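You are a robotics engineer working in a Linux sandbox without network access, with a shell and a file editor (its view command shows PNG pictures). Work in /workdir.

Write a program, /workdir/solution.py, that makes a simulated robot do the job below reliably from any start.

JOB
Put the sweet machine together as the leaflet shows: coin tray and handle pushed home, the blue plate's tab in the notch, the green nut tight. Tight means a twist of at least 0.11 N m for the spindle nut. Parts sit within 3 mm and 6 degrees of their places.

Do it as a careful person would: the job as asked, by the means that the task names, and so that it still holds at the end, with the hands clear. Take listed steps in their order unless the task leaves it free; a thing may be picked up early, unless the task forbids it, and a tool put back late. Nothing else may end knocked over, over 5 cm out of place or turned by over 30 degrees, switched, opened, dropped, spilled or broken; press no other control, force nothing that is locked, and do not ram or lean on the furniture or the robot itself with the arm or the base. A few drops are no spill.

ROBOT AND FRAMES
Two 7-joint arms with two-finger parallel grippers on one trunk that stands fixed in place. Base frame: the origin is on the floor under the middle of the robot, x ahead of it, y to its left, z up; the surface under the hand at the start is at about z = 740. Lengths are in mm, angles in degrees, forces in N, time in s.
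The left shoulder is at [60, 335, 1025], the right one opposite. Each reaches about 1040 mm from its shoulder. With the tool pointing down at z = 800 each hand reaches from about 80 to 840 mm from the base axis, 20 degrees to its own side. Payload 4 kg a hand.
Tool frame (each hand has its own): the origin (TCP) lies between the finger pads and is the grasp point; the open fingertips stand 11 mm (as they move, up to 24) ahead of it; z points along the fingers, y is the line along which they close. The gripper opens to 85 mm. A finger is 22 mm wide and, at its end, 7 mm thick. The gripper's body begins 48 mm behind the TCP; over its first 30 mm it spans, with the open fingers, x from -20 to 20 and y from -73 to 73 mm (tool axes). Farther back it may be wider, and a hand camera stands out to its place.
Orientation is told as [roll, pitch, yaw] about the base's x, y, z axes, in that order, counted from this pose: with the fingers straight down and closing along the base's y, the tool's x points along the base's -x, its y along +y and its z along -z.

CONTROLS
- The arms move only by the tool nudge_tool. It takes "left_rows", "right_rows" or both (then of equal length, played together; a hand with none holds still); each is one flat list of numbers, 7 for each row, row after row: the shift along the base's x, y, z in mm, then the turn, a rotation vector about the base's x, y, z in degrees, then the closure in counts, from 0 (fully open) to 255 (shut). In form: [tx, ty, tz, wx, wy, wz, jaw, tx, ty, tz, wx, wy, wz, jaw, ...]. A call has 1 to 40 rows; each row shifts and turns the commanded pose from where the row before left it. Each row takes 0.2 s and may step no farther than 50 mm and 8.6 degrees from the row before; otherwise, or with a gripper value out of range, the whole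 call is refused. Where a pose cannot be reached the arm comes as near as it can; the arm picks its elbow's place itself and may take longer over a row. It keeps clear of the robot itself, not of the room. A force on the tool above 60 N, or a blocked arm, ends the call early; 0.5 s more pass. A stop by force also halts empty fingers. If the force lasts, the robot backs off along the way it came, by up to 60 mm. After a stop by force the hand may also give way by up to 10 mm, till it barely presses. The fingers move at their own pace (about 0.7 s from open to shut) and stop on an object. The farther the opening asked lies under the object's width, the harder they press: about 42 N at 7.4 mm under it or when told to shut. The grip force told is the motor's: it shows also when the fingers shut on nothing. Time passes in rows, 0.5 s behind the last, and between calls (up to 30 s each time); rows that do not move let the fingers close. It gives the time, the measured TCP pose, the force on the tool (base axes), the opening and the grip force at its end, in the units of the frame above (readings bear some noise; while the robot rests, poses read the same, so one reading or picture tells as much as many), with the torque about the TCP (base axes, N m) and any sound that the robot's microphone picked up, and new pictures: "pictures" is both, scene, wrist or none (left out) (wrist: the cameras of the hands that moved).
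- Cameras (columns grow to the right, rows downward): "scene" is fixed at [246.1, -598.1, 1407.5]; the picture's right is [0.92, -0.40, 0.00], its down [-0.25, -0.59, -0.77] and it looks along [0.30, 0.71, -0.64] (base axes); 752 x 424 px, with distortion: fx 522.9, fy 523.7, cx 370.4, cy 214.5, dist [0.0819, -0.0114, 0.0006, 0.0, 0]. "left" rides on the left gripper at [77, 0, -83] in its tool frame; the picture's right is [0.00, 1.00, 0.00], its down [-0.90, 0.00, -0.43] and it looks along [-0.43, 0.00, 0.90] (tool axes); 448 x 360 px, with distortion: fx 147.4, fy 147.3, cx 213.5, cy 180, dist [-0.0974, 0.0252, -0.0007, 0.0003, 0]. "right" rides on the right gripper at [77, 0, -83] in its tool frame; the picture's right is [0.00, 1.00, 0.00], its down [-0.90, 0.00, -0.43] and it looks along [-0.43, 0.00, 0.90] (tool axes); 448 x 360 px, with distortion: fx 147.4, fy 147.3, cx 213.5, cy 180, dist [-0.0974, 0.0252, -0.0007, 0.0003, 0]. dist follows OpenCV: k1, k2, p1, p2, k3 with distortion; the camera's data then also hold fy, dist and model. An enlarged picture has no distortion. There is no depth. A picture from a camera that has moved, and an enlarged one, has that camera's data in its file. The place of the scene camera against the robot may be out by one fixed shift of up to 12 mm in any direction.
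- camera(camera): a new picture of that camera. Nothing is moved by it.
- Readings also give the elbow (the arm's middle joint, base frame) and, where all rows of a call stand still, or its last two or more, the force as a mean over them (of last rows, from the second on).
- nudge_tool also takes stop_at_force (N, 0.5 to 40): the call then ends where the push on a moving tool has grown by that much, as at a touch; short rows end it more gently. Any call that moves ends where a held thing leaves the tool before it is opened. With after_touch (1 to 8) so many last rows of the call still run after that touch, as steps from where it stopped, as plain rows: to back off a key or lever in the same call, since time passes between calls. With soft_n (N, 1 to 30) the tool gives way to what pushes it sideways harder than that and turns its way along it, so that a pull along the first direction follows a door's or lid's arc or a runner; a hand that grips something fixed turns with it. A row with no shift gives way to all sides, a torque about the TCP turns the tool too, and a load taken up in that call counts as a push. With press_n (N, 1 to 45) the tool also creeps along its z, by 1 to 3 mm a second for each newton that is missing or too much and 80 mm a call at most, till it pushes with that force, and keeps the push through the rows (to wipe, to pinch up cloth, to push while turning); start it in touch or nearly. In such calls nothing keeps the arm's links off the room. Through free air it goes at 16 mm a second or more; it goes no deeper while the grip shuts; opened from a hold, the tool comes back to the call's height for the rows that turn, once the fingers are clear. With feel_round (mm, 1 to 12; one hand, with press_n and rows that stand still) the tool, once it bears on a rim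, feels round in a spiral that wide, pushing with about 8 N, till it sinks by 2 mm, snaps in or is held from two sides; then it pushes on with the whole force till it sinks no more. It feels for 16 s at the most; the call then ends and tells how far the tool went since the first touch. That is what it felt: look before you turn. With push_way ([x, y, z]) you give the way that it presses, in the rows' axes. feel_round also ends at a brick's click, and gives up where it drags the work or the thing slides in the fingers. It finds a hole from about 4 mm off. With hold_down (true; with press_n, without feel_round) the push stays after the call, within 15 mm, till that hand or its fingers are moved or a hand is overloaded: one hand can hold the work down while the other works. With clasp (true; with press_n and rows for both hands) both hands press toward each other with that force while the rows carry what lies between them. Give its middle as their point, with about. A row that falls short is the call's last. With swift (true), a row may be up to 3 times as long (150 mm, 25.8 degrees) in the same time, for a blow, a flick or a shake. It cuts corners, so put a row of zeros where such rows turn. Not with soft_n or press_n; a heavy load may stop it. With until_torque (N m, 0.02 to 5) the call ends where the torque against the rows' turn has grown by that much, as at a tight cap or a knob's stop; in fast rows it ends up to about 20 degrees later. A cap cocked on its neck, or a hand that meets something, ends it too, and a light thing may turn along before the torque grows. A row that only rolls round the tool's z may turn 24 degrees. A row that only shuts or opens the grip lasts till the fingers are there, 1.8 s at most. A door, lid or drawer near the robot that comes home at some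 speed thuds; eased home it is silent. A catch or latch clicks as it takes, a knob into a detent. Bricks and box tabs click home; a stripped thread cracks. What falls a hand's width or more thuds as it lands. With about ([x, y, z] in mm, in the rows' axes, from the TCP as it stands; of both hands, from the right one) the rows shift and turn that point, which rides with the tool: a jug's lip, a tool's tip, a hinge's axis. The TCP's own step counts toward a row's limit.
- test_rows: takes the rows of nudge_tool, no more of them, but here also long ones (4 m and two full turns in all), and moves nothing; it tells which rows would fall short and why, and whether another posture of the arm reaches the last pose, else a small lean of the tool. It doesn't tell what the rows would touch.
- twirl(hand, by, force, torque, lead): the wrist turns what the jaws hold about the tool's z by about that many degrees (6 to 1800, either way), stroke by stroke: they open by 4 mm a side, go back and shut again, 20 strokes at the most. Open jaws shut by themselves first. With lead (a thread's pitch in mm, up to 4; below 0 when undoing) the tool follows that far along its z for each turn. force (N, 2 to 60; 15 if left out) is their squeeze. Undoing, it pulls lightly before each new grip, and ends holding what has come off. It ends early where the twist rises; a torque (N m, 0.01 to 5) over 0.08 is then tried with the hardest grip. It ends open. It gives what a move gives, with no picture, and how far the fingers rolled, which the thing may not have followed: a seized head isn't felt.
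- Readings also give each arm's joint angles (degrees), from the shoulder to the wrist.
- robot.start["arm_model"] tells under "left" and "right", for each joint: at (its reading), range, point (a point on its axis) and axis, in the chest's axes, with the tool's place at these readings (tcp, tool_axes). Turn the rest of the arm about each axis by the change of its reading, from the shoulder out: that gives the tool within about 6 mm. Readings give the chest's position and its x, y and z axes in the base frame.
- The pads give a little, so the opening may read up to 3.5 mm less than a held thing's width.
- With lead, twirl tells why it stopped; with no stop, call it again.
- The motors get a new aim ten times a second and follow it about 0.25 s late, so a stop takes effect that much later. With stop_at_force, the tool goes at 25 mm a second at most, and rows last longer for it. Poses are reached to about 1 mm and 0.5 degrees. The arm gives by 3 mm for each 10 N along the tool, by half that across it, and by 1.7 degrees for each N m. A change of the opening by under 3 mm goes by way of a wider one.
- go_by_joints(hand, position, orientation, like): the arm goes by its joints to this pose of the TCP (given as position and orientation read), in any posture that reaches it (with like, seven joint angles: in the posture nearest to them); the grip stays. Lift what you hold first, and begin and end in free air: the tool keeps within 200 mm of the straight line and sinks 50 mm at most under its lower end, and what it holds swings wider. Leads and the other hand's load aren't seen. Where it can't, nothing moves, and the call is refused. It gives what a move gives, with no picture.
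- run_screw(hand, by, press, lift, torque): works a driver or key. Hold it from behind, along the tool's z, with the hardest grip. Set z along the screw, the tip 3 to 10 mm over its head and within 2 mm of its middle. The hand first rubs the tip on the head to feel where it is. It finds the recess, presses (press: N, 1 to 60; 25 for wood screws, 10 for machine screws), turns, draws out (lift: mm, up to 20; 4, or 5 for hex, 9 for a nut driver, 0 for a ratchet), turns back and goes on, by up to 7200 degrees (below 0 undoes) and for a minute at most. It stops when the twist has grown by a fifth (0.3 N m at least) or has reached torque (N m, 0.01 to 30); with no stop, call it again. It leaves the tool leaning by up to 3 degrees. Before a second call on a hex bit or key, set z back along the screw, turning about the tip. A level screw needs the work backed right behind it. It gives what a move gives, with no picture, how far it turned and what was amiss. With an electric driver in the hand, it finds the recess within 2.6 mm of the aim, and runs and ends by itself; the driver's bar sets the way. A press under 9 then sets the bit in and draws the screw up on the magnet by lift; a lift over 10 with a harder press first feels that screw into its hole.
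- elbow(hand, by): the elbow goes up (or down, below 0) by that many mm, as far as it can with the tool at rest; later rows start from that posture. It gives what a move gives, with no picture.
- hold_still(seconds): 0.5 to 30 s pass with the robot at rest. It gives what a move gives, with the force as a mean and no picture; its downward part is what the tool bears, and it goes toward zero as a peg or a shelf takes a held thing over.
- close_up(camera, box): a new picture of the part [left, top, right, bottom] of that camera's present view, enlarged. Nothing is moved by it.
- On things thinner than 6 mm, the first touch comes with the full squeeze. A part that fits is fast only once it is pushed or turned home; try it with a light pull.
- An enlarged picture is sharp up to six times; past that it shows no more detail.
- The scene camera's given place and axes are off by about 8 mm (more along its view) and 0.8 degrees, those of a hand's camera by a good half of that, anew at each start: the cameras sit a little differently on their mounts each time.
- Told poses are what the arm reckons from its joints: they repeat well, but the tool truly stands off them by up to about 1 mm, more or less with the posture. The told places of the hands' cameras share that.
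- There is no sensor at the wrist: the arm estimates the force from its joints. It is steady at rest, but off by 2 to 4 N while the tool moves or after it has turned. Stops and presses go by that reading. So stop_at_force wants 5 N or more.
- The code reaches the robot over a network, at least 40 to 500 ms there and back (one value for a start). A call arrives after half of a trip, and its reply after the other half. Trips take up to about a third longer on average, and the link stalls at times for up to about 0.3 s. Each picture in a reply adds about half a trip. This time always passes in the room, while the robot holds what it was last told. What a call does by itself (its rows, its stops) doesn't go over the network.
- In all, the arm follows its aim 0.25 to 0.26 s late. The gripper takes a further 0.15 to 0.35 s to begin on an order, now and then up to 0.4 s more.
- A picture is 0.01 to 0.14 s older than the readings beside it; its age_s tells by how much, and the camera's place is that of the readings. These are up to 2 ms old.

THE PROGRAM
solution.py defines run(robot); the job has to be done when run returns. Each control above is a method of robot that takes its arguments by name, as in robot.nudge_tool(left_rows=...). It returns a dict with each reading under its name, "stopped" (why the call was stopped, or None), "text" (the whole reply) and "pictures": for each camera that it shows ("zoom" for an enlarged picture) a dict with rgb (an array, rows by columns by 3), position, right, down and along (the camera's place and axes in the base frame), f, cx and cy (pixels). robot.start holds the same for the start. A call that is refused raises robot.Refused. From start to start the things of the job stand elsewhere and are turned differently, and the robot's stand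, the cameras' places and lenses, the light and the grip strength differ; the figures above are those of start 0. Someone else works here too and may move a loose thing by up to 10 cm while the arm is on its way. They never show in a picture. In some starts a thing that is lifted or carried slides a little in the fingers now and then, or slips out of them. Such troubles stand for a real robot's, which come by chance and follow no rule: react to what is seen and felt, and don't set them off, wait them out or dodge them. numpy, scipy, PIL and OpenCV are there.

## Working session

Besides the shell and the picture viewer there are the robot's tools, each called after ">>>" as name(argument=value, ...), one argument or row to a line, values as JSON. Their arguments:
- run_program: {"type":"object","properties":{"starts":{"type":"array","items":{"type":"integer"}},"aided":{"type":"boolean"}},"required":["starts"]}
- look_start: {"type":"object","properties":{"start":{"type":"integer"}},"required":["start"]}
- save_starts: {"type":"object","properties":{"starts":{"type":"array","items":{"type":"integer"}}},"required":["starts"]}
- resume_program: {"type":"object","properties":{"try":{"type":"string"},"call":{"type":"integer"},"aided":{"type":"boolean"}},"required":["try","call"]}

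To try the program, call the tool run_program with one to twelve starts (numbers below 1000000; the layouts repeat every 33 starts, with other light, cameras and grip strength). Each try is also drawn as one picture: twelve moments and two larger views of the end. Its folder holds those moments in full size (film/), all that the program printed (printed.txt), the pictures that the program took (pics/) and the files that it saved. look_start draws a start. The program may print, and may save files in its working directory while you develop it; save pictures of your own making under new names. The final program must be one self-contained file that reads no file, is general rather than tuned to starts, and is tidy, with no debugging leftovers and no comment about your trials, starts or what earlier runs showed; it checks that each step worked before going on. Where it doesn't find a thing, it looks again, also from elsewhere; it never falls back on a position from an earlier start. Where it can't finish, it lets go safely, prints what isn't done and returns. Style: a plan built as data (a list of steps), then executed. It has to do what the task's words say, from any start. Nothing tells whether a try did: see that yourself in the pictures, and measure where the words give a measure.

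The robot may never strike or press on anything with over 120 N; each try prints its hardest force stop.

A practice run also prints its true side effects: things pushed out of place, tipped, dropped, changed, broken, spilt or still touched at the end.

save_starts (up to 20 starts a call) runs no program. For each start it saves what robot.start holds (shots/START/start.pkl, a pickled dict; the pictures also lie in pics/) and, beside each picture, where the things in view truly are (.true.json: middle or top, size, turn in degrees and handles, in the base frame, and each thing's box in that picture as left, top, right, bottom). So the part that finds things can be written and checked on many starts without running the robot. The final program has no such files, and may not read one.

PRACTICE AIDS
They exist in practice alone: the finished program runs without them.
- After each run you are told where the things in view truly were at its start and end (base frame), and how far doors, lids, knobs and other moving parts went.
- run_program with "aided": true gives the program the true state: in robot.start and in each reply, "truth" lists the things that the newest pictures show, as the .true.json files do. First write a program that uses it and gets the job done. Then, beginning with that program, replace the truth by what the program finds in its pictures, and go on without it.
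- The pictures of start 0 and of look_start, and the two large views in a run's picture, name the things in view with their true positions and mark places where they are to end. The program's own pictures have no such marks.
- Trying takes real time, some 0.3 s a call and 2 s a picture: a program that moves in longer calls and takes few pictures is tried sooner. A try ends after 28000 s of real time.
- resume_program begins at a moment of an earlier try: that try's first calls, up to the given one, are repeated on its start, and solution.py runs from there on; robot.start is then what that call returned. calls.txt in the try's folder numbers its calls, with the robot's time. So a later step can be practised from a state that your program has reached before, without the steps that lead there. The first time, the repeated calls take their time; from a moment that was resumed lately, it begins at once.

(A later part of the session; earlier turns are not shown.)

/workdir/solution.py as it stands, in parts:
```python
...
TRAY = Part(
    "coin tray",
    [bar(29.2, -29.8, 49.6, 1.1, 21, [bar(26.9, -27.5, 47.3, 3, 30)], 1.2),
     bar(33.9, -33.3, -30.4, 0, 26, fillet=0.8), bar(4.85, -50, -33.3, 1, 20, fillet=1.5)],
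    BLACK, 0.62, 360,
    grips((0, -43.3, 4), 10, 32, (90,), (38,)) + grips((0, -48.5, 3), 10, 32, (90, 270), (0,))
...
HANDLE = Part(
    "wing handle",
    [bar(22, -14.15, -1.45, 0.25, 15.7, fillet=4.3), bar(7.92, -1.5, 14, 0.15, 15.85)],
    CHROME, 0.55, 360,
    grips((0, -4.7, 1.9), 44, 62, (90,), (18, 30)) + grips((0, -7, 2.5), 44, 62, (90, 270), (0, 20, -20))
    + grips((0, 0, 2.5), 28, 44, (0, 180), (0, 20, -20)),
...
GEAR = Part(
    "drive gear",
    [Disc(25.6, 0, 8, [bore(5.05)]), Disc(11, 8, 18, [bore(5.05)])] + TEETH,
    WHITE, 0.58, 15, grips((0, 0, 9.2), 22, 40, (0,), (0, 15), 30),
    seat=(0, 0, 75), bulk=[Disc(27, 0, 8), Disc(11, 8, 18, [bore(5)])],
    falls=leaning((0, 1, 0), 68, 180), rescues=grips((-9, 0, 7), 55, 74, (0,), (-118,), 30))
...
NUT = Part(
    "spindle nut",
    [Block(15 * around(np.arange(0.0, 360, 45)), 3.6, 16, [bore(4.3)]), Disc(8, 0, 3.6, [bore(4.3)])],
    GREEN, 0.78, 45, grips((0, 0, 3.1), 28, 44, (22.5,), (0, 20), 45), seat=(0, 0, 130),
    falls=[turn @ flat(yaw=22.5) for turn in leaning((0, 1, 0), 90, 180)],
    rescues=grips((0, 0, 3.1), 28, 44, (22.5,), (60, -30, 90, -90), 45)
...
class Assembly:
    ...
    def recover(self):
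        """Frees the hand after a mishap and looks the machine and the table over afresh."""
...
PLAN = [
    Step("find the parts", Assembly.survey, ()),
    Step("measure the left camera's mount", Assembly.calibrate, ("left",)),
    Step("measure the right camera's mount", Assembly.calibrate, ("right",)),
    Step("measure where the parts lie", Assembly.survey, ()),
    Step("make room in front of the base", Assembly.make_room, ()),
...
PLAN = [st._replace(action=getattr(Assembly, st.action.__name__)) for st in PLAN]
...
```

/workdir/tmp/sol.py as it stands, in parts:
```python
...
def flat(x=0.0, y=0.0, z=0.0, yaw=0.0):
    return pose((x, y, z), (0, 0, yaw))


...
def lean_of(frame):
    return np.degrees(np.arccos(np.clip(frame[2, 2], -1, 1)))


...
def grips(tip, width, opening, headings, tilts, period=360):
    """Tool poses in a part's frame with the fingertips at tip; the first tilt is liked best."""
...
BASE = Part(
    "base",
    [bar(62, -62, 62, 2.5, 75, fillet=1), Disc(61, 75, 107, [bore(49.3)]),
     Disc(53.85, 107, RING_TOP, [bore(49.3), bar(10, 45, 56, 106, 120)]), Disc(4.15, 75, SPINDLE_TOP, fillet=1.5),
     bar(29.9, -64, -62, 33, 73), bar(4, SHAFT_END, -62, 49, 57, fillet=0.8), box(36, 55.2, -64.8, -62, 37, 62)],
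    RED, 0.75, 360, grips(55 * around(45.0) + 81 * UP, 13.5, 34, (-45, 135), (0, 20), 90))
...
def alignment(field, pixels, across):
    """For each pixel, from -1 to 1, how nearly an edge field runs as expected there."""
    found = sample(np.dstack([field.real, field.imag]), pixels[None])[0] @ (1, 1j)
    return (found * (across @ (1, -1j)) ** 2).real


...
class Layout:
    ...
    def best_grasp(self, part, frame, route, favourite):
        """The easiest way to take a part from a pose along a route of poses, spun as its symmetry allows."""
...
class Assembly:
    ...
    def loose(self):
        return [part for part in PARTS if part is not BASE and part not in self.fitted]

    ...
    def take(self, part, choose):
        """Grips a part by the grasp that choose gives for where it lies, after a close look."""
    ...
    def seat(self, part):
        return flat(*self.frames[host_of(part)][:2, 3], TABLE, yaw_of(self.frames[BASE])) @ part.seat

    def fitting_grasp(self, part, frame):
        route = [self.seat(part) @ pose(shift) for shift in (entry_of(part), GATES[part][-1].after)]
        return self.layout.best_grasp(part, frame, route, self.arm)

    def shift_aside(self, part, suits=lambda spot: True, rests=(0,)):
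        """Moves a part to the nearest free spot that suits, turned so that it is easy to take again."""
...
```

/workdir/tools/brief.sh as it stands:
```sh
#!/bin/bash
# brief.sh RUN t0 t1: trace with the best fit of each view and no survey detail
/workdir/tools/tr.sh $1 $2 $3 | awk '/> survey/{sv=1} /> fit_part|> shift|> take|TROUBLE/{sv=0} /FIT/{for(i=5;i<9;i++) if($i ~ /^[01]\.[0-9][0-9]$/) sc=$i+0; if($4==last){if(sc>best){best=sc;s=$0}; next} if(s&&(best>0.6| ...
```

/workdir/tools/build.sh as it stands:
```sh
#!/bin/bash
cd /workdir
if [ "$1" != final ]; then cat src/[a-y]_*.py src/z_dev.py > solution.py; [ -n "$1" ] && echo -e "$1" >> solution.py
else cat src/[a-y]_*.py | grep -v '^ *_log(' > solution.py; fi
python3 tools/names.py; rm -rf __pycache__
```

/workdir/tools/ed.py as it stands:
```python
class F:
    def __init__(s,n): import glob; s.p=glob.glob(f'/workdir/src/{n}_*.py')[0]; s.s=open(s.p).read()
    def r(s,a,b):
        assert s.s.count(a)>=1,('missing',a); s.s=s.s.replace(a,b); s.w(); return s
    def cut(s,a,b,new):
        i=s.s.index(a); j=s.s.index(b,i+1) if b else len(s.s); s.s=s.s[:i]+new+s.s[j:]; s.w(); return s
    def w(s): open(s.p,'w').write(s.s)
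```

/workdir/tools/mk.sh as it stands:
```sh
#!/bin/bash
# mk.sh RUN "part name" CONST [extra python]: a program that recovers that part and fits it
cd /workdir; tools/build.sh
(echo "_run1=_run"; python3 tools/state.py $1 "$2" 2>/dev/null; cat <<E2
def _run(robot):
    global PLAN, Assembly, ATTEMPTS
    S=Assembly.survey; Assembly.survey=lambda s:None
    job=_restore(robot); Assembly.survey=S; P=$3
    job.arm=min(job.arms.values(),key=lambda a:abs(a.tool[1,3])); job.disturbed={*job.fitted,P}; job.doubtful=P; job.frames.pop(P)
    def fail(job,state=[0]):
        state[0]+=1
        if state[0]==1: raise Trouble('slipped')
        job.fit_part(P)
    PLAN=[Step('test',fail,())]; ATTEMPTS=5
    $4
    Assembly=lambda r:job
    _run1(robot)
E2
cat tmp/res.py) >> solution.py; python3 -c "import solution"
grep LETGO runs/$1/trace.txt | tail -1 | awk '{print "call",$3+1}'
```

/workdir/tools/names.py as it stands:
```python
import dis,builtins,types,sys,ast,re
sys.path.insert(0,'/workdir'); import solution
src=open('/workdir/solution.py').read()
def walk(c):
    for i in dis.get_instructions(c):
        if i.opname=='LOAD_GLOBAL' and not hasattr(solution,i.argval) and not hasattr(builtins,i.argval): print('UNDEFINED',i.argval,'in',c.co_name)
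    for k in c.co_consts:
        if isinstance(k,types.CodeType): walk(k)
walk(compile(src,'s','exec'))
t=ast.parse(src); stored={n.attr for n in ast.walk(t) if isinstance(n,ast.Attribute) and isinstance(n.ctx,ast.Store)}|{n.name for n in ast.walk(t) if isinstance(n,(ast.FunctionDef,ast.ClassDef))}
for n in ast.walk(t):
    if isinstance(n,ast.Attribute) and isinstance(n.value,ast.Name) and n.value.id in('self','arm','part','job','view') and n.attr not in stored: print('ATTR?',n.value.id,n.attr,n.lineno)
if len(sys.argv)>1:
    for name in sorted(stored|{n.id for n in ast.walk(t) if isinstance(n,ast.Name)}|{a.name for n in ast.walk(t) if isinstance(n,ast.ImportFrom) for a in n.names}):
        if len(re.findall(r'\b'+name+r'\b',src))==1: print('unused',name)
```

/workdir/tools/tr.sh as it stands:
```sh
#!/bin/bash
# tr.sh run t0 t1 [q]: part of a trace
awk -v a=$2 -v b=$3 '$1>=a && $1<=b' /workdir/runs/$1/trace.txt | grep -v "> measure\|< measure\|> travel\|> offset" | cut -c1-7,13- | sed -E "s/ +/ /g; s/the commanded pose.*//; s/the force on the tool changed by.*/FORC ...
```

```bash
cd /workdir && cat > /tmp/e.py <<'E'
from ed import F
F('a').r('''from contextlib import suppress
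from functools import lru_cache
''','''from contextlib import suppress
from copy import copy
from functools import lru_cache
''')
b=F('b')
b.r('''    Falls are the turns by which it may come to lie otherwise; the rescues are the grips to stand it up again.
''','''    Falls are the turns by which it may come to lie otherwise.
    Rescues are further grips, to stand it up again or to draw it out of a tight corner.
''')
b.r('''    seat=(0, -31.6, 5.3),
''','''    seat=(0, -31.6, 5.3),
    rescues=grips((0, -48.5, 3), 10, 32, (90, 270), (20,)) + grips((0, 8, 6), 58, 78, (90, 270), (20, 40)),
''')
b.r('''    seat=(0, -79.7, 45))''','''    seat=(0, -79.7, 45),
    rescues=grips((0, -7, 2.5), 44, 56, (90, 270), (20, 40)) + grips((0, 0, 2.5), 28, 40, (0, 180), (20, 40)))''')
b.r('''rescues=grips((-9, 0, 7), 55, 74, (0,), (-118,), 30))''','''rescues=grips((-9, 0, 7), 55, 74, (0,), (-118,), 30)
    + grips((4, 0, 9.8), 22, 40, (0,), (35,), 30))''')
b.r("(60, -30, 90, -90), 45)","(60, 40, -30, 90, -90), 45)")
e=F('e')
e.r('''    def best_grasp(self, part, frame, route, favourite):''','''    def best_grasp(self, part, frame, route, favourite, rescuing=False):''')
e.r("(part.rescues if lean_of(frame) > 45 else [])","(part.rescues if rescuing else [])")
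e.r('''    def free_spots(self''','''    def can_take(self, part, moves, rescuing=False):
        """Tells whether a hand could get at a part once some parts have moved to other poses."""
        trial = copy(self)
        trial.frames = self.frames | moves
        frame = trial.frames[part]
        return trial.best_grasp(part, frame, [frame], None, rescuing or lean_of(frame) > 45).cost < np.inf

    def free_spots(self''')
e.r('''            cost += sum(0.6 + (part.size / 55) ** 3 for part in blockers) + np.sum(self.strange & (swept | lane)) / 3
''','''            cost += np.sum(self.strange & (swept | lane)) / 3
            if stand is not base and cost + bother(blockers) < chosen.cost:
                blockers += [part for part in loose if part not in blockers
                             and not self.can_take(part, {BASE: stand}) and self.can_take(part, {})]
            cost += bother(blockers)
''')
e.r('''class Layout:''','''def bother(parts):
    """What it costs to move these parts aside."""
    return sum(0.6 + (part.size / 55) ** 3 for part in parts)


class Layout:''')
f=F('f')
f.r('''        for spot in chain(*(self.layout.free_spots(part, self.frames[part], self.kept_free, rest) for rest in rests)):
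            def choose():
                return self.layout.best_grasp(part, self.frames[part], [spot], self.arm)
''','''        rescuing = lean_of(self.frames[part]) > 45 or not self.layout.can_take(part, {})
        for spot in chain(*(self.layout.free_spots(part, self.frames[part], self.kept_free, rest) for rest in rests)):
            def choose():
                return self.layout.best_grasp(part, self.frames[part], [spot], self.arm, rescuing)
''')
f.r('''    def stand_up(self, part):''','''    def make_way(self, part):
        """Where a neighbour keeps the hands from a part, moves the neighbour aside."""
        if not self.layout.can_take(part, {}, rescuing=True):
            for other in self.loose():
                if other is not part and self.layout.can_take(part, {other: flat()}, rescuing=True):
                    return self.shift_aside(other, lambda spot: self.layout.can_take(part, {other: spot}, True))

    def stand_up(self, part):''')
f.r('''            return min((self.layout.best_grasp(part, frame, [goal], self.arm).cost for goal in goals), default=0)''',
'''            return min((self.layout.best_grasp(part, frame, [goal], self.arm, True).cost for goal in goals), default=0)''')
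f.r('''            for part in stand.blockers:
                self.shift_aside(part)
''','''            for part in stand.blockers:
                self.make_way(part)
                self.shift_aside(part, lambda spot: self.layout.can_take(part, {part: spot, BASE: stand.frame}))
''')
f.r('''        if lean_of(self.frames[part]) > 45:
            self.stand_up(part)
        if part not in self.fitted and np.isinf(self.fitting_grasp(part, self.frames[part]).cost):
            self.shift_aside(part, lambda spot: self.fitting_grasp(part, spot).cost < np.inf)
        self.take(''','''        if part not in self.fitted:
            self.lay_ready(part)
        self.take(''')
f.r('''    def fit_part(self, part):''','''    def lay_ready(self, part):
        """Sees to it that a loose part lies so that one grip can bring it to its seat."""
        self.make_way(part)
        if lean_of(self.frames[part]) > 45:
            self.stand_up(part)
        if np.isinf(self.fitting_grasp(part, self.frames[part]).cost):
            self.shift_aside(part, lambda spot: self.fitting_grasp(part, spot).cost < np.inf)

    def fit_part(self, part):''')
F('c').r('''        return np.sum(alignment(field, (pixels + 0.5) * shrink - 0.5, across)) / (len(pixels) + 20) if len(pixels) else 0
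''','''        if not len(pixels):
            return 0
        return np.sum(alignment(field, (pixels + 0.5) * shrink - 0.5, across)) / (len(pixels) + 20)
''')
E
cd tools && PYTHONPATH=.:$PYTHONPATH python3 /tmp/e.py; cd ..; python3 --version; grep -n "for n in\|setattr" src/z_dev.py; tools/mk.sh 068_start112 "spindle nut" NUT; python3 tools/state.py 068_start112 "spindle nut" > /dev/null; rm -rf __pycache__
```

```text
Python 3.13.15
34:    setattr(cls, name, w)
35:for _n in [n for n in vars(Assembly) if not n.startswith('_') and n not in ('use','checked','view_of','place','route','fitting_grasp','search','tool_at','seat','way_to','over_nut','sunk','loose')]: _wrap(Assembly, _n)call 294 t 506.1
```

>>> resume_program(
  try="068_start112",
  call=294,
  aided=true,
)

```text
start 112: the program ran to its end; ended at 638 s after 76 calls; force stops 0; side effects: none; picture: runs/069_start112/film.png
truly, at the start (base frame, mm): sweet machine base middle [750.0, 24.0, 813.0], turned -92.0 degrees; coin tray middle [482.0, 186.0, 753.0], turned 93.0 degrees; wing handle middle [509.0, 96.0, 748.0], turned 108.0 degrees; drive gear middle [462.0, 283.0, 749.0], turned 39.0 degrees; pocket wheel middle [610.0, 192.0, 751.0], turned -86.0 degrees; cover plate middle [526.0, -140.0, 747.0], turned 16.0 degrees; sweet machine globe middle [750.0, 192.0, 790.0], turned -103.0 degrees; sweet machine lid middle [753.0, -134.0, 761.0], turned -77.0 degrees; spindle nut middle [634.0, 63.0, 748.0], turned -52.0 degrees; square post middle [640.0, 330.0, 841.0], turned -90.0 degrees; brass thumb nut middle [500.0, 360.0, 748.0], turned 90.0 degrees; brass thumb nut middle [535.0, 300.0, 748.0], turned 90.0 degrees; square post middle [720.0, 330.0, 841.0],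 turned -90.0 degrees; peg hook middle [567.0, 501.0, 769.0], turned -90.0 degrees; post block middle [680.0, 330.0, 754.0], turned -90.0 degrees; bottle cap middle [582.0, -330.0, 749.0], turned 90.0 degrees
truly, at the end (base frame, mm): sweet machine base middle [649.0, 27.0, 813.0], turned -87.0 degrees; coin tray middle [626.0, 25.0, 758.0], turned -87.0 degrees; wing handle middle [578.0, 23.0, 792.0], turned -87.0 degrees; drive gear middle [658.0, 27.0, 824.0], turned 40.0 degrees; pocket wheel middle [658.0, 27.0, 844.0], turned -87.0 degrees; cover plate middle [676.0, 28.0, 862.0], turned -87.0 degrees; sweet machine globe middle [556.0, 189.0, 790.0], turned -99.0 degrees; sweet machine lid middle [753.0, -134.0, 761.0], turned -77.0 degrees; spindle nut middle [658.0, 28.0, 886.0], turned 4.0 degrees; bottle cap middle [582.0, -450.0, 749.0], turned 90.0 degrees; bottle cap middle [594.0, -510.0, 749.0], turned 90.0 degrees; sweet machine leaflet middle [949.0, 24.0, 953.0], turned -90.0 degrees; bottle cap middle [594.0, -390.0, 749.0], turned 90.0 degrees; square post middle [640.0, 330.0, 841.0], turned -90.0 degrees; square post middle [720.0, 330.0, 841.0], turned -90.0 degrees; bottle cap middle [582.0, -330.0, 749.0], turned 90.0 degrees
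test: slipped
The sweet machine is put together.
t 636.9 real 481 views 19
```

```bash
cd /workdir && tools/brief.sh 069_start112 0 2000 | grep -v -E "sightings|FIT v[0-9]* (base|lid)" | cut -c1-170 | sed -n '/lay_ready/,$p' | head -44
```

```text
 537.6 21 > lay_ready spindle nut
 537.6 21 > make_way spindle nut
 537.6 21 > shift_aside globe .
 537.6 21 > take globe .
 551.1 23 . n l 16 [203.6 12.9 -175.1] -> [694 191.4 894.3] [-0.2 0.1 88.9] e [0.4 -1.5 -0.6] F [-1 -0 0] Tz -0.25 g 34.4 0 
 551.1 24 FIT v9 globe 1.23 [749.3 191.4 740.3] y-5.4 l0 n1 TRUE d[-0.7 -0.6] y-103 l0 z740
 553.9 25 . n l 8 [0.1 3.7 -22.7] -> [693.9 195.6 871.6] [-0.2 0.1 84.8] e [0.2 -1 -0.7] F [-0 -0 0] Tz -0.05 g 34.4 0 
 555.5 26 . n l 5 [-0.2 1 0.7] -> [693.6 196.2 871.8] [-0.2 0.1 84.8] e [-0.1 -0.4 -0.5] F [-0 -1 1] Tz 0.07 g 34.4 0 
 557.8 27 . n l 8 [0.1 0.4 -31.5] {saf14} -> [694 197 840.8] [-0.2 0.1 84.8] e [0.3 0.4 0.5] F [-1 -0 -1] Tz -0.12 g 34.4 0 
 559.3 28 . n l 1 [0 0 0] -> [694 196.9 841] [-0.2 0.1 84.8] e [0.3 0.3 0.7] F [-1 -1 -1] Tz -0.12 g 4.5 21 
 561 29 . n l 5 [0 0 12] -> [693.6 197.4 852.7] [-0.1 0.1 84.8] e [-0.1 0.8 0.4] F [0 0 -2] Tz -0.2 g 4.5 21 
 561 29 > put_down [556 188 740] y-1.4 l0.0
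 564.5 31 . n l 13 [-193.5 -6.9 28.4] -> [500.5 189.8 881.6] [-0.1 -0.1 88.6] e [0.3 0.1 0.9] F [-2 1 -3] Tz -0.37 g 4.5 21 
 567.6 32 . n l 12 [0 0 -41] {saf12} -> [500.3 190 841] [-0.2 0 88.6] e [0.1 0.3 1.3] F [-1 -1 0] Tz 0.04 g 4.5 21 
 568.7 33 . n l 2 [0 0 0.6] -> [500.3 190 840.9] [-0.2 0 88.6] e [0.1 0.3 0.6] F [-0 -1 0] Tz 0.02 g 4.5 21 
 570.1 34 . n l 1 [0 0 0] -> [500.3 190 841] [-0.2 0 89.1] e [0.1 0.3 0.7] F [0 -2 1] Tz 0.06 g 33.9 0 
 572.2 35 . n l 7 [0 0 55] -> [500.4 189.9 896.5] [-0.2 0 89.1] e [0.2 0.2 1.2] F [1 -2 -0] Tz 0.09 g 33.9 0 
 572.2 36 FIT v10 globe 1.21 [555.9 188.6 740.4] y-1.7 l0 n1 TRUE d[-0.1 -0.4] y-99 l0 z740
 572.2 36 > shift_aside spindle nut .
 572.2 36 > take spindle nut .
 579.8 38 . n l 25 [169.6 -63 -73] -> [670.4 126.9 823.1] [-0.4 -29.9 -118.7] e [0.5 0.3 0.8] F [-2 -2 2] Tz 0.1 g 44 0 
 579.8 39 FIT v11 spindle nut 1.12 [663.9 116.1 740.1] y-5.9 l0 n3 TRUE d[-1.1 -0.9] y-51 l0 z740
 583.1 40 . n l 10 [7.3 14 -27.2] -> [677.7 140.8 795.7] [-0.4 -29.8 -118.2] e [0.5 0.2 0.6] F [0 -2 1] Tz 0.02 g 44 0 
 585.4 41 . n l 8 [-8.1 -14.2 -28.3] {saf14} -> [669 126.6 767.7] [-0.4 -29.8 -118.3] e [-0.6 0 0.3] F [-0 0 -0] Tz 0.15 g 44 0 
 587.3 42 . n l 1 [0 0 0] -> [669.2 126.8 768] [-0.3 -29.8 -118.3] e [-0.4 0.2 0.6] F [-1 0 0] Tz 0.2 g 27.5 24 
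 589 43 . n l 5 [0 0 12] -> [669 126.8 779.6] [-0.3 -29.8 -118.3] e [-0.6 0.2 0.2] F [0 1 0] Tz 0 g 27.5 24 
 589 43 > put_down [676 152 740] y-6.2 l0.0
 592.1 45 . n l 11 [12.2 35.9 28.5] -> [681.6 162.3 808] [-0.5 -29.9 -118.3] e [-0.1 -0.2 0.1] F [0 1 0] Tz -0.05 g 27.5 24 
 595.2 46 . n l 12 [0 0 -41] {saf12} -> [681.7 163 767.8] [-0.5 -30 -118.3] e [-0 0.5 0.9] F [-1 0 1] Tz 0.02 g 27.5 24 
 596.6 47 . n l 1 [0 0 0] -> [681.6 163 767.7] [-0.5 -30 -118.3] e [-0.1 0.5 0.8] F [-1 -0 -0] Tz 0.01 g 44 0 
 598.8 48 . n l 7 [13.2 24.1 47.6] -> [695.3 187.3 815.2] [-0.5 -30 -118.3] e [0.3 0.7 0.6] F [1 -1 1] Tz -0.07 g 44 0 
 598.8 49 FIT v12 spindle nut 1.11 [675 151.8 740.1] y-6.2 l0 n3 TRUE d[-1 -1.2] y-51 l0 z740
 598.8 49 > take spindle nut .
 605.9 51 . n l 28 [-16 -27.7 8.4] -> [679.7 159.5 823.8] [-0.3 20.1 61.6] e [0.7 0.6 0.8] F [1 -1 -2] Tz 0.06 g 44 0 
 605.9 52 FIT v13 spindle nut 1.13 [675.5 152.8 740.2] y-6.2 l0 n3 TRUE d[-0.5 -0.2] y-51 l0 z740
 609.1 53 . n l 10 [5.7 10.6 -24.9] -> [684.7 170.3 798.9] [-0.2 20.1 61.7] e [0 0.8 0.8] F [2 -2 -1] Tz 0.13 g 44 0 
 610.7 54 . n l 5 [-0 -0.8 -0.8] -> [685.1 169.1 797.6] [-0.2 20.1 61.7] e [0.4 -0.4 -0.5] F [2 -0 -1] Tz 0.15 g 44 0 
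 612.4 55 . n l 5 [-0.4 0.4 0.5] -> [685.2 169.4 798.7] [-0.2 20.1 61.6] e [0.5 -0.1 0.6] F [1 -0 -0] Tz 0.07 g 44 0 
 614.7 56 . n l 8 [-5.8 -9.5 -30.6] {saf14} -> [679.7 159.6 767.6] [-0.3 20.1 61.6] e [0.3 -0.3 -0.5] F [0 -1 -1] Tz 0.03 g 44 0 
 616.5 57 . n l 1 [0 0 0] -> [679.8 159.7 767.9] [-0.3 20.1 61.6] e [0.4 -0.2 -0.2] F [0 -0 -1] Tz -0.01 g 27.5 24 
 618.2 58 . n l 5 [0 0 12] -> [679.3 159.8 779.5] [-0.3 20.1 61.6] e [-0.1 -0.1 -0.6] F [0 -1 0] Tz -0.07 g 27.5 23 
 622.2 60 . n l 15 [-36.5 -102.7 157.7] -> [642.3 56.9 937.4] [-0.1 20.2 115.6] e [-0.6 -0.3 -0.3] F [-1 -1 -1] Tz 0.15 g 27.5 24 
 622.2 62 FIT v15 spindle nut 1.15 [645.1 50 909.8] y47.5 l0.2 n1 TRUE d[-0.9 0] y3 l0 z909
 622.2 62 HELD spindle nut [-0.72 0.52 -0.57] [-0.1 -0.2 0.6]
```

```bash
cd /workdir && cat > tmp/resc.py <<'E'

def _run(robot):
    job = Assembly(robot)
    for st in PLAN[:4]: st.action(job, *st.arguments)
    T={TRAY:[TRAY.rescues[:2],TRAY.rescues[2::2],TRAY.rescues[3::2]],HANDLE:[HANDLE.rescues[1:4:2],HANDLE.rescues[5::2]],GEAR:[GEAR.rescues[12:]],NUT:[NUT.rescues[0:40:5],NUT.rescues[1:40:5]]}
    for part,sets in T.items():
        for i,gs in enumerate(sets):
            old=part.grips; part.grips=gs; R=part.rescues; part.rescues=[]
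            try: job.shift_aside(part); print(part.name,i,'OK',end='; ')
            except Trouble as e:
                print(part.name,i,e,end='; ')
                if 'no room' not in str(e): job.recover()
            part.grips=old; part.rescues=R
E
tools/build.sh; cat tmp/resc.py >> solution.py; grep -l "tray does not lie" runs/*/printed.txt | tr '\n' ' '; tools/brief.sh 068_start118 195 300 | grep -v -E "sightings|FIT v[0-9]* (base|lid|globe|spindle|wing|drive|pocket|cover)" | cut -c1-150 | awk '$1<216 || $1>280' | head -40
```

```text
runs/048_start74/printed.txt runs/049_start74/printed.txt runs/061_start107/printed.txt runs/068_start118/printed.txt  198.3 112 . n l 12 [-19 -11.5 -30] -> [433.7 47.9 792.4] [-0.2 37.9 -149.7] e [1.3 0.2 -0.4] F [-1 -2 1] Tz 0.23 g 32 0 
 200.3 113 . n l 6 [-1.3 -0.2 0.4] -> [432.3 47.8 792.9] [-0.2 37.9 -149.7] e [-0.1 0.1 0.1] F [-0 -1 1] Tz 0.28 g 32 0 
 202.6 114 . n l 8 [17 9.9 -25.3] {saf14} -> [449.3 57.4 768] [-0.2 37.9 -149.7] e [-0 -0.3 0.4] F [0 -0 -0] Tz -0.02 g 32 0 
 204.1 115 . n l 1 [0 0 0] -> [449.2 57.5 768] [-0.1 37.8 -149.7] e [-0.1 -0.2 0.4] F [0 0 -0] Tz -0.03 g 10 37 
 205.8 116 . n l 5 [0 0 12] -> [449 57.6 779.9] [-0.1 37.8 -149.7] e [-0.3 -0.1 0.3] F [1 0 -2] Tz -0.4 g 10 38 
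 208.6 118 . n l 9 [44.4 -63 45.2] -> [493.5 -5.9 825.4] [-0.1 38 -138] e [-0.3 -0.6 0.7] F [1 1 -1] Tz -0.31 g 10 38 
 208.6 120 FIT v47 coin tray 1.32 [536.5 32.6 793.4] y-47.9 l4.9 n5 TRUE d[-0.7 -1.5] y-48 l4 z790
 208.6 120 TROUBLE the coin tray does not lie in the fingers as it should
 208.6 120 > recover
 208.6 120 > put_down [508.2 32 740] y-90 l0.0
 215.3 122 . n l 9 [-44.1 37.3 -16.5] -> [449.2 31.4 808.5] [-0.1 37.7 179.7] e [-0.4 -0.6 0.3] F [1 -0 1] Tz -0.19 g 10 38 
 280.7 156 . n l 11 [-18.9 2.3 -30.4] -> [428 30.7 792.5] [0.1 37.9 179.6] e [-1.7 -0.8 0.1] F [-1 1 -0] Tz 0 g 32 0 
 282.4 157 . n l 5 [1.7 0.8 -0.1] -> [429.8 30.9 792.4] [0.1 37.9 179.6] e [0.1 -0.6 -0] F [-0 1 -0] Tz -0.05 g 32 0 
 284.2 158 . n l 5 [-0.1 0.6 0] -> [429.7 31.5 792.2] [0.2 37.9 179.6] e [-0 0 -0.2] F [-1 0 -2] Tz 0.12 g 32 0 
 286.5 159 . n l 8 [19.7 -0.2 -25] {saf14} -> [449.3 31.5 767.2] [0.1 37.9 179.6] e [-0.1 0.2 0] F [-1 0 1] Tz -0.03 g 32 0 
 288 160 . n l 1 [0 0 0] -> [449.2 31.6 767.3] [0.2 37.9 179.6] e [-0.2 0.3 0.1] F [-0 -0 1] Tz -0.07 g 10 38 
 289.7 161 . n l 5 [0 0 12] -> [449.4 32.2 779.4] [0.2 37.9 179.6] e [-0 0.9 0.2] F [0 1 -1] Tz -0.17 g 10 38 
 292.7 163 . n l 10 [44.1 -36.6 45.3] -> [493.7 -4.5 824.7] [0.3 38 -138] e [0.2 0.8 0.3] F [0 -0 -1] Tz -0.17 g 8.8 38 
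 292.7 165 FIT v66 coin tray 0.53 [531.3 29.7 792.9] y-47.3 l5 n5 TRUE d[2.2 0.5] y-47 l25 z740
 292.7 165 TROUBLE the coin tray does not lie in the fingers as it should
 292.7 165 > recover
 292.7 165 > put_down [508.2 32 740] y-90 l0.0
 298.1 167 . n l 9 [-43.9 37.3 -16.5] -> [484.8 5.8 808] [-0.4 38.1 -149.1] e [35.2 -26.2 0.1] F [1 -1 -0] Tz 0.06 g 0 30 row 4 (left hand): the held 
 298.1 167 TROUBLE the coin tray is not firm in the fingers
 298.1 167 > recover
 299.6 168 . n l 1 [0 0 0] -> [484.6 5.6 807.8] [-0.5 38 -149] e [-0.2 -0.2 -0.2] F [0 -1 -0] Tz 0.05 g 32 0 
```

>>> run_program(
  starts=[133,135],
  aided=true,
)

```text
start 133: the program ran to its end; ended at 358 s after 196 calls; force stops 0; side effects: none; picture: runs/070_start133/film.png
truly, at the start (base frame, mm): sweet machine base middle [648.0, -26.0, 813.0], turned 98.0 degrees; coin tray middle [398.0, -127.0, 753.0], turned -93.0 degrees; wing handle middle [368.0, 5.0, 748.0], turned 43.0 degrees; drive gear middle [472.0, -3.0, 749.0], turned -165.0 degrees; pocket wheel middle [472.0, 141.0, 751.0], turned 110.0 degrees; cover plate middle [427.0, -257.0, 747.0], turned -33.0 degrees; sweet machine globe middle [665.0, 152.0, 790.0], turned -94.0 degrees; sweet machine lid middle [641.0, -196.0, 761.0], turned -90.0 degrees; spindle nut middle [501.0, -84.0, 748.0], turned 152.0 degrees; square post middle [540.0, 280.0, 841.0], turned -90.0 degrees; square post middle [620.0, 280.0, 841.0], turned -90.0 degrees; brass thumb nut middle [435.0, 250.0, 748.0], turned 90.0 degrees; brass thumb nut middle [400.0, 310.0, 748.0], turned 90.0 degrees; post block middle [580.0, 280.0, 754.0], turned -90.0 degrees; peg hook middle [467.0, 451.0, 769.0], turned -90.0 degrees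; peg hook middle [467.0, 517.0, 769.0], turned -90.0 degrees
truly, at the end (base frame, mm): sweet machine base middle [648.0, -26.0, 813.0], turned 98.0 degrees; coin tray middle [411.0, -148.0, 753.0], turned -91.0 degrees; wing handle middle [376.0, 33.0, 748.0], turned -90.0 degrees; drive gear middle [474.0, -4.0, 749.0], turned -165.0 degrees; pocket wheel middle [472.0, 141.0, 751.0], turned 110.0 degrees; cover plate middle [427.0, -257.0, 747.0], turned -33.0 degrees; sweet machine globe middle [665.0, 152.0, 790.0], turned -94.0 degrees; sweet machine lid middle [641.0, -196.0, 761.0], turned -90.0 degrees; spindle nut middle [508.0, -88.0, 748.0], turned 151.0 degrees; small cooking oil bottle middle [585.0, -435.0, 801.0], turned -16.0 degrees; bottle cap middle [482.0, -500.0, 749.0], turned 90.0 degrees; bottle cap middle [494.0, -440.0, 749.0], turned 90.0 degrees; bottle cap middle [494.0, -560.0, 749.0], turned 90.0 degrees; small soy sauce bottle middle [585.0, -360.0, 801.0], turned 3.0 degrees; bottle cap middle [482.0, -380.0, 749.0], turned 90.0 degrees; small vinegar bottle middle [660.0, -435.0, 801.0], turned -18.0 degrees
coin tray 0 OK; coin tray 1 OK; coin tray 2 OK; wing handle 0 OK; wing handle 1 OK; drive gear 0 OK; spindle nut 0 OK; spindle nut 1 OK; t 357.8 real 360 views 51

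start 135: the program ran to its end; ended at 414 s after 208 calls; force stops 0; side effects: none; picture: runs/070_start135/film.png
truly, at the start (base frame, mm): sweet machine base middle [680.0, -71.0, 813.0], turned -97.0 degrees; coin tray middle [415.0, -207.0, 753.0], turned 92.0 degrees; wing handle middle [500.0, -116.0, 748.0], turned 106.0 degrees; drive gear middle [441.0, 32.0, 749.0], turned -1.0 degrees; pocket wheel middle [543.0, 87.0, 751.0], turned -83.0 degrees; cover plate middle [536.0, -218.0, 747.0], turned -122.0 degrees; sweet machine globe middle [697.0, 104.0, 790.0], turned -76.0 degrees; sweet machine lid middle [694.0, -242.0, 761.0], turned -96.0 degrees; spindle nut middle [430.0, -283.0, 748.0], turned 54.0 degrees; small soy sauce bottle middle [635.0, -410.0, 801.0], turned 3.0 degrees; square post middle [590.0, 230.0, 841.0], turned -90.0 degrees; bottle cap middle [532.0, -430.0, 749.0], turned 90.0 degrees; brass thumb nut middle [485.0, 200.0, 748.0], turned 90.0 degrees; small cooking oil bottle middle [635.0, -485.0, 801.0], turned -16.0 degrees; bottle cap middle [544.0, -490.0, 749.0], turned 90.0 degrees; small fish sauce bottle middle [710.0, -410.0, 801.0], turned 10.0 degrees
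truly, at the end (base frame, mm): sweet machine base middle [680.0, -71.0, 813.0], turned -97.0 degrees; coin tray middle [425.0, -209.0, 753.0], turned -91.0 degrees; wing handle middle [494.0, -53.0, 748.0], turned -97.0 degrees; drive gear middle [437.0, 32.0, 749.0], turned -1.0 degrees; pocket wheel middle [543.0, 87.0, 751.0], turned -83.0 degrees; cover plate middle [536.0, -218.0, 747.0], turned -122.0 degrees; sweet machine globe middle [697.0, 104.0, 790.0], turned -76.0 degrees; sweet machine lid middle [694.0, -242.0, 761.0], turned -96.0 degrees; spindle nut middle [509.0, -135.0, 748.0], turned 54.0 degrees; bottle cap middle [544.0, -490.0, 749.0], turned 90.0 degrees; bottle cap middle [532.0, -430.0, 749.0], turned 90.0 degrees; bottle cap middle [532.0, -550.0, 749.0], turned 90.0 degrees; small cooking oil bottle middle [635.0, -485.0, 801.0], turned -16.0 degrees; small soy sauce bottle middle [635.0, -410.0, 801.0], turned 3.0 degrees; bottle cap middle [544.0, -610.0, 749.0], turned 90.0 degrees; brass thumb nut middle [485.0, 200.0, 748.0], turned 90.0 degrees
coin tray 0 stopped in row 6 (left hand): the force on the tool changed by as much as was asked; the commanded pose now lies on the row's line, as far along as the tool got; coin tray 1 OK; coin tray 2 OK; wing handle 0 OK; wing handle 1 OK; drive gear 0 OK; spindle nut 0 no room to move the spindle nut to; spindle nut 1 OK; t 413.8 real 419 views 60
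```

```bash
cd /workdir && grep -B6 -m1 "TROUBLE" runs/070_start135/trace.txt | cut -c1-190; cat > /tmp/e.py <<'E'
from ed import F
F('b').r("rescues=grips((0, -48.5, 3), 10, 32, (90, 270), (20,))","rescues=grips((0, -48.5, 3), 10, 32, (90,), (20,))")
E
cd tools && PYTHONPATH=.:$PYTHONPATH python3 /tmp/e.py; cd ..; tools/build.sh
```

```text
 142.7  157   79      FIT v34 coin tray 1.05 [416.7 -208.0 740.0] y92.3 l0.0 n3 TRUE d[1.9 -1.0] y92 l0 z740
 142.7  158   79      FIT v34 coin tray 1.11 [414.3 -208.2 739.9] y92.0 l0.0 n14 TRUE d[-0.5 -1.2] y92 l0 z740
 142.7  158   79   < measure 1.78
 147.3  160   80     . n l 9 [-10.9 -2.1 -25.1]  -> [444.1 -206.2 797.5] [0.0 20.0 -178.0] e [0.6 1.0 -0.8] F [-1 2 2] Tz -0.24 g 32.1 0 q [74 57 23 69 -2 48 -63]  
 149.3  162   81     . n l 6 [-0.6 -1.0 0.8]  -> [443.5 -207.5 797.9] [0.0 20.0 -178.0] e [0.0 -0.3 -0.4] F [-3 3 2] Tz -0.54 g 32.1 0 q [74 57 23 69 -2 48 -63]  
 151.2  163   82     . n l 8 [10.9 0.6 -29.7] {'stop_at_force': 14} -> [449.3 -209.4 790.7] [0.3 20.1 -178.0] e [-5.1 -2.5 22.5] F [0 -1 0] Tz 0.12 g 32.3 0 q [73 58 23 68 -2 47 -63] row 6 (
 151.2  163   82   TROUBLE stopped in row 6 (left hand): the force on the tool changed by as much as was asked; the commanded pose now lies on the row's line, as far along as the tool got
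```

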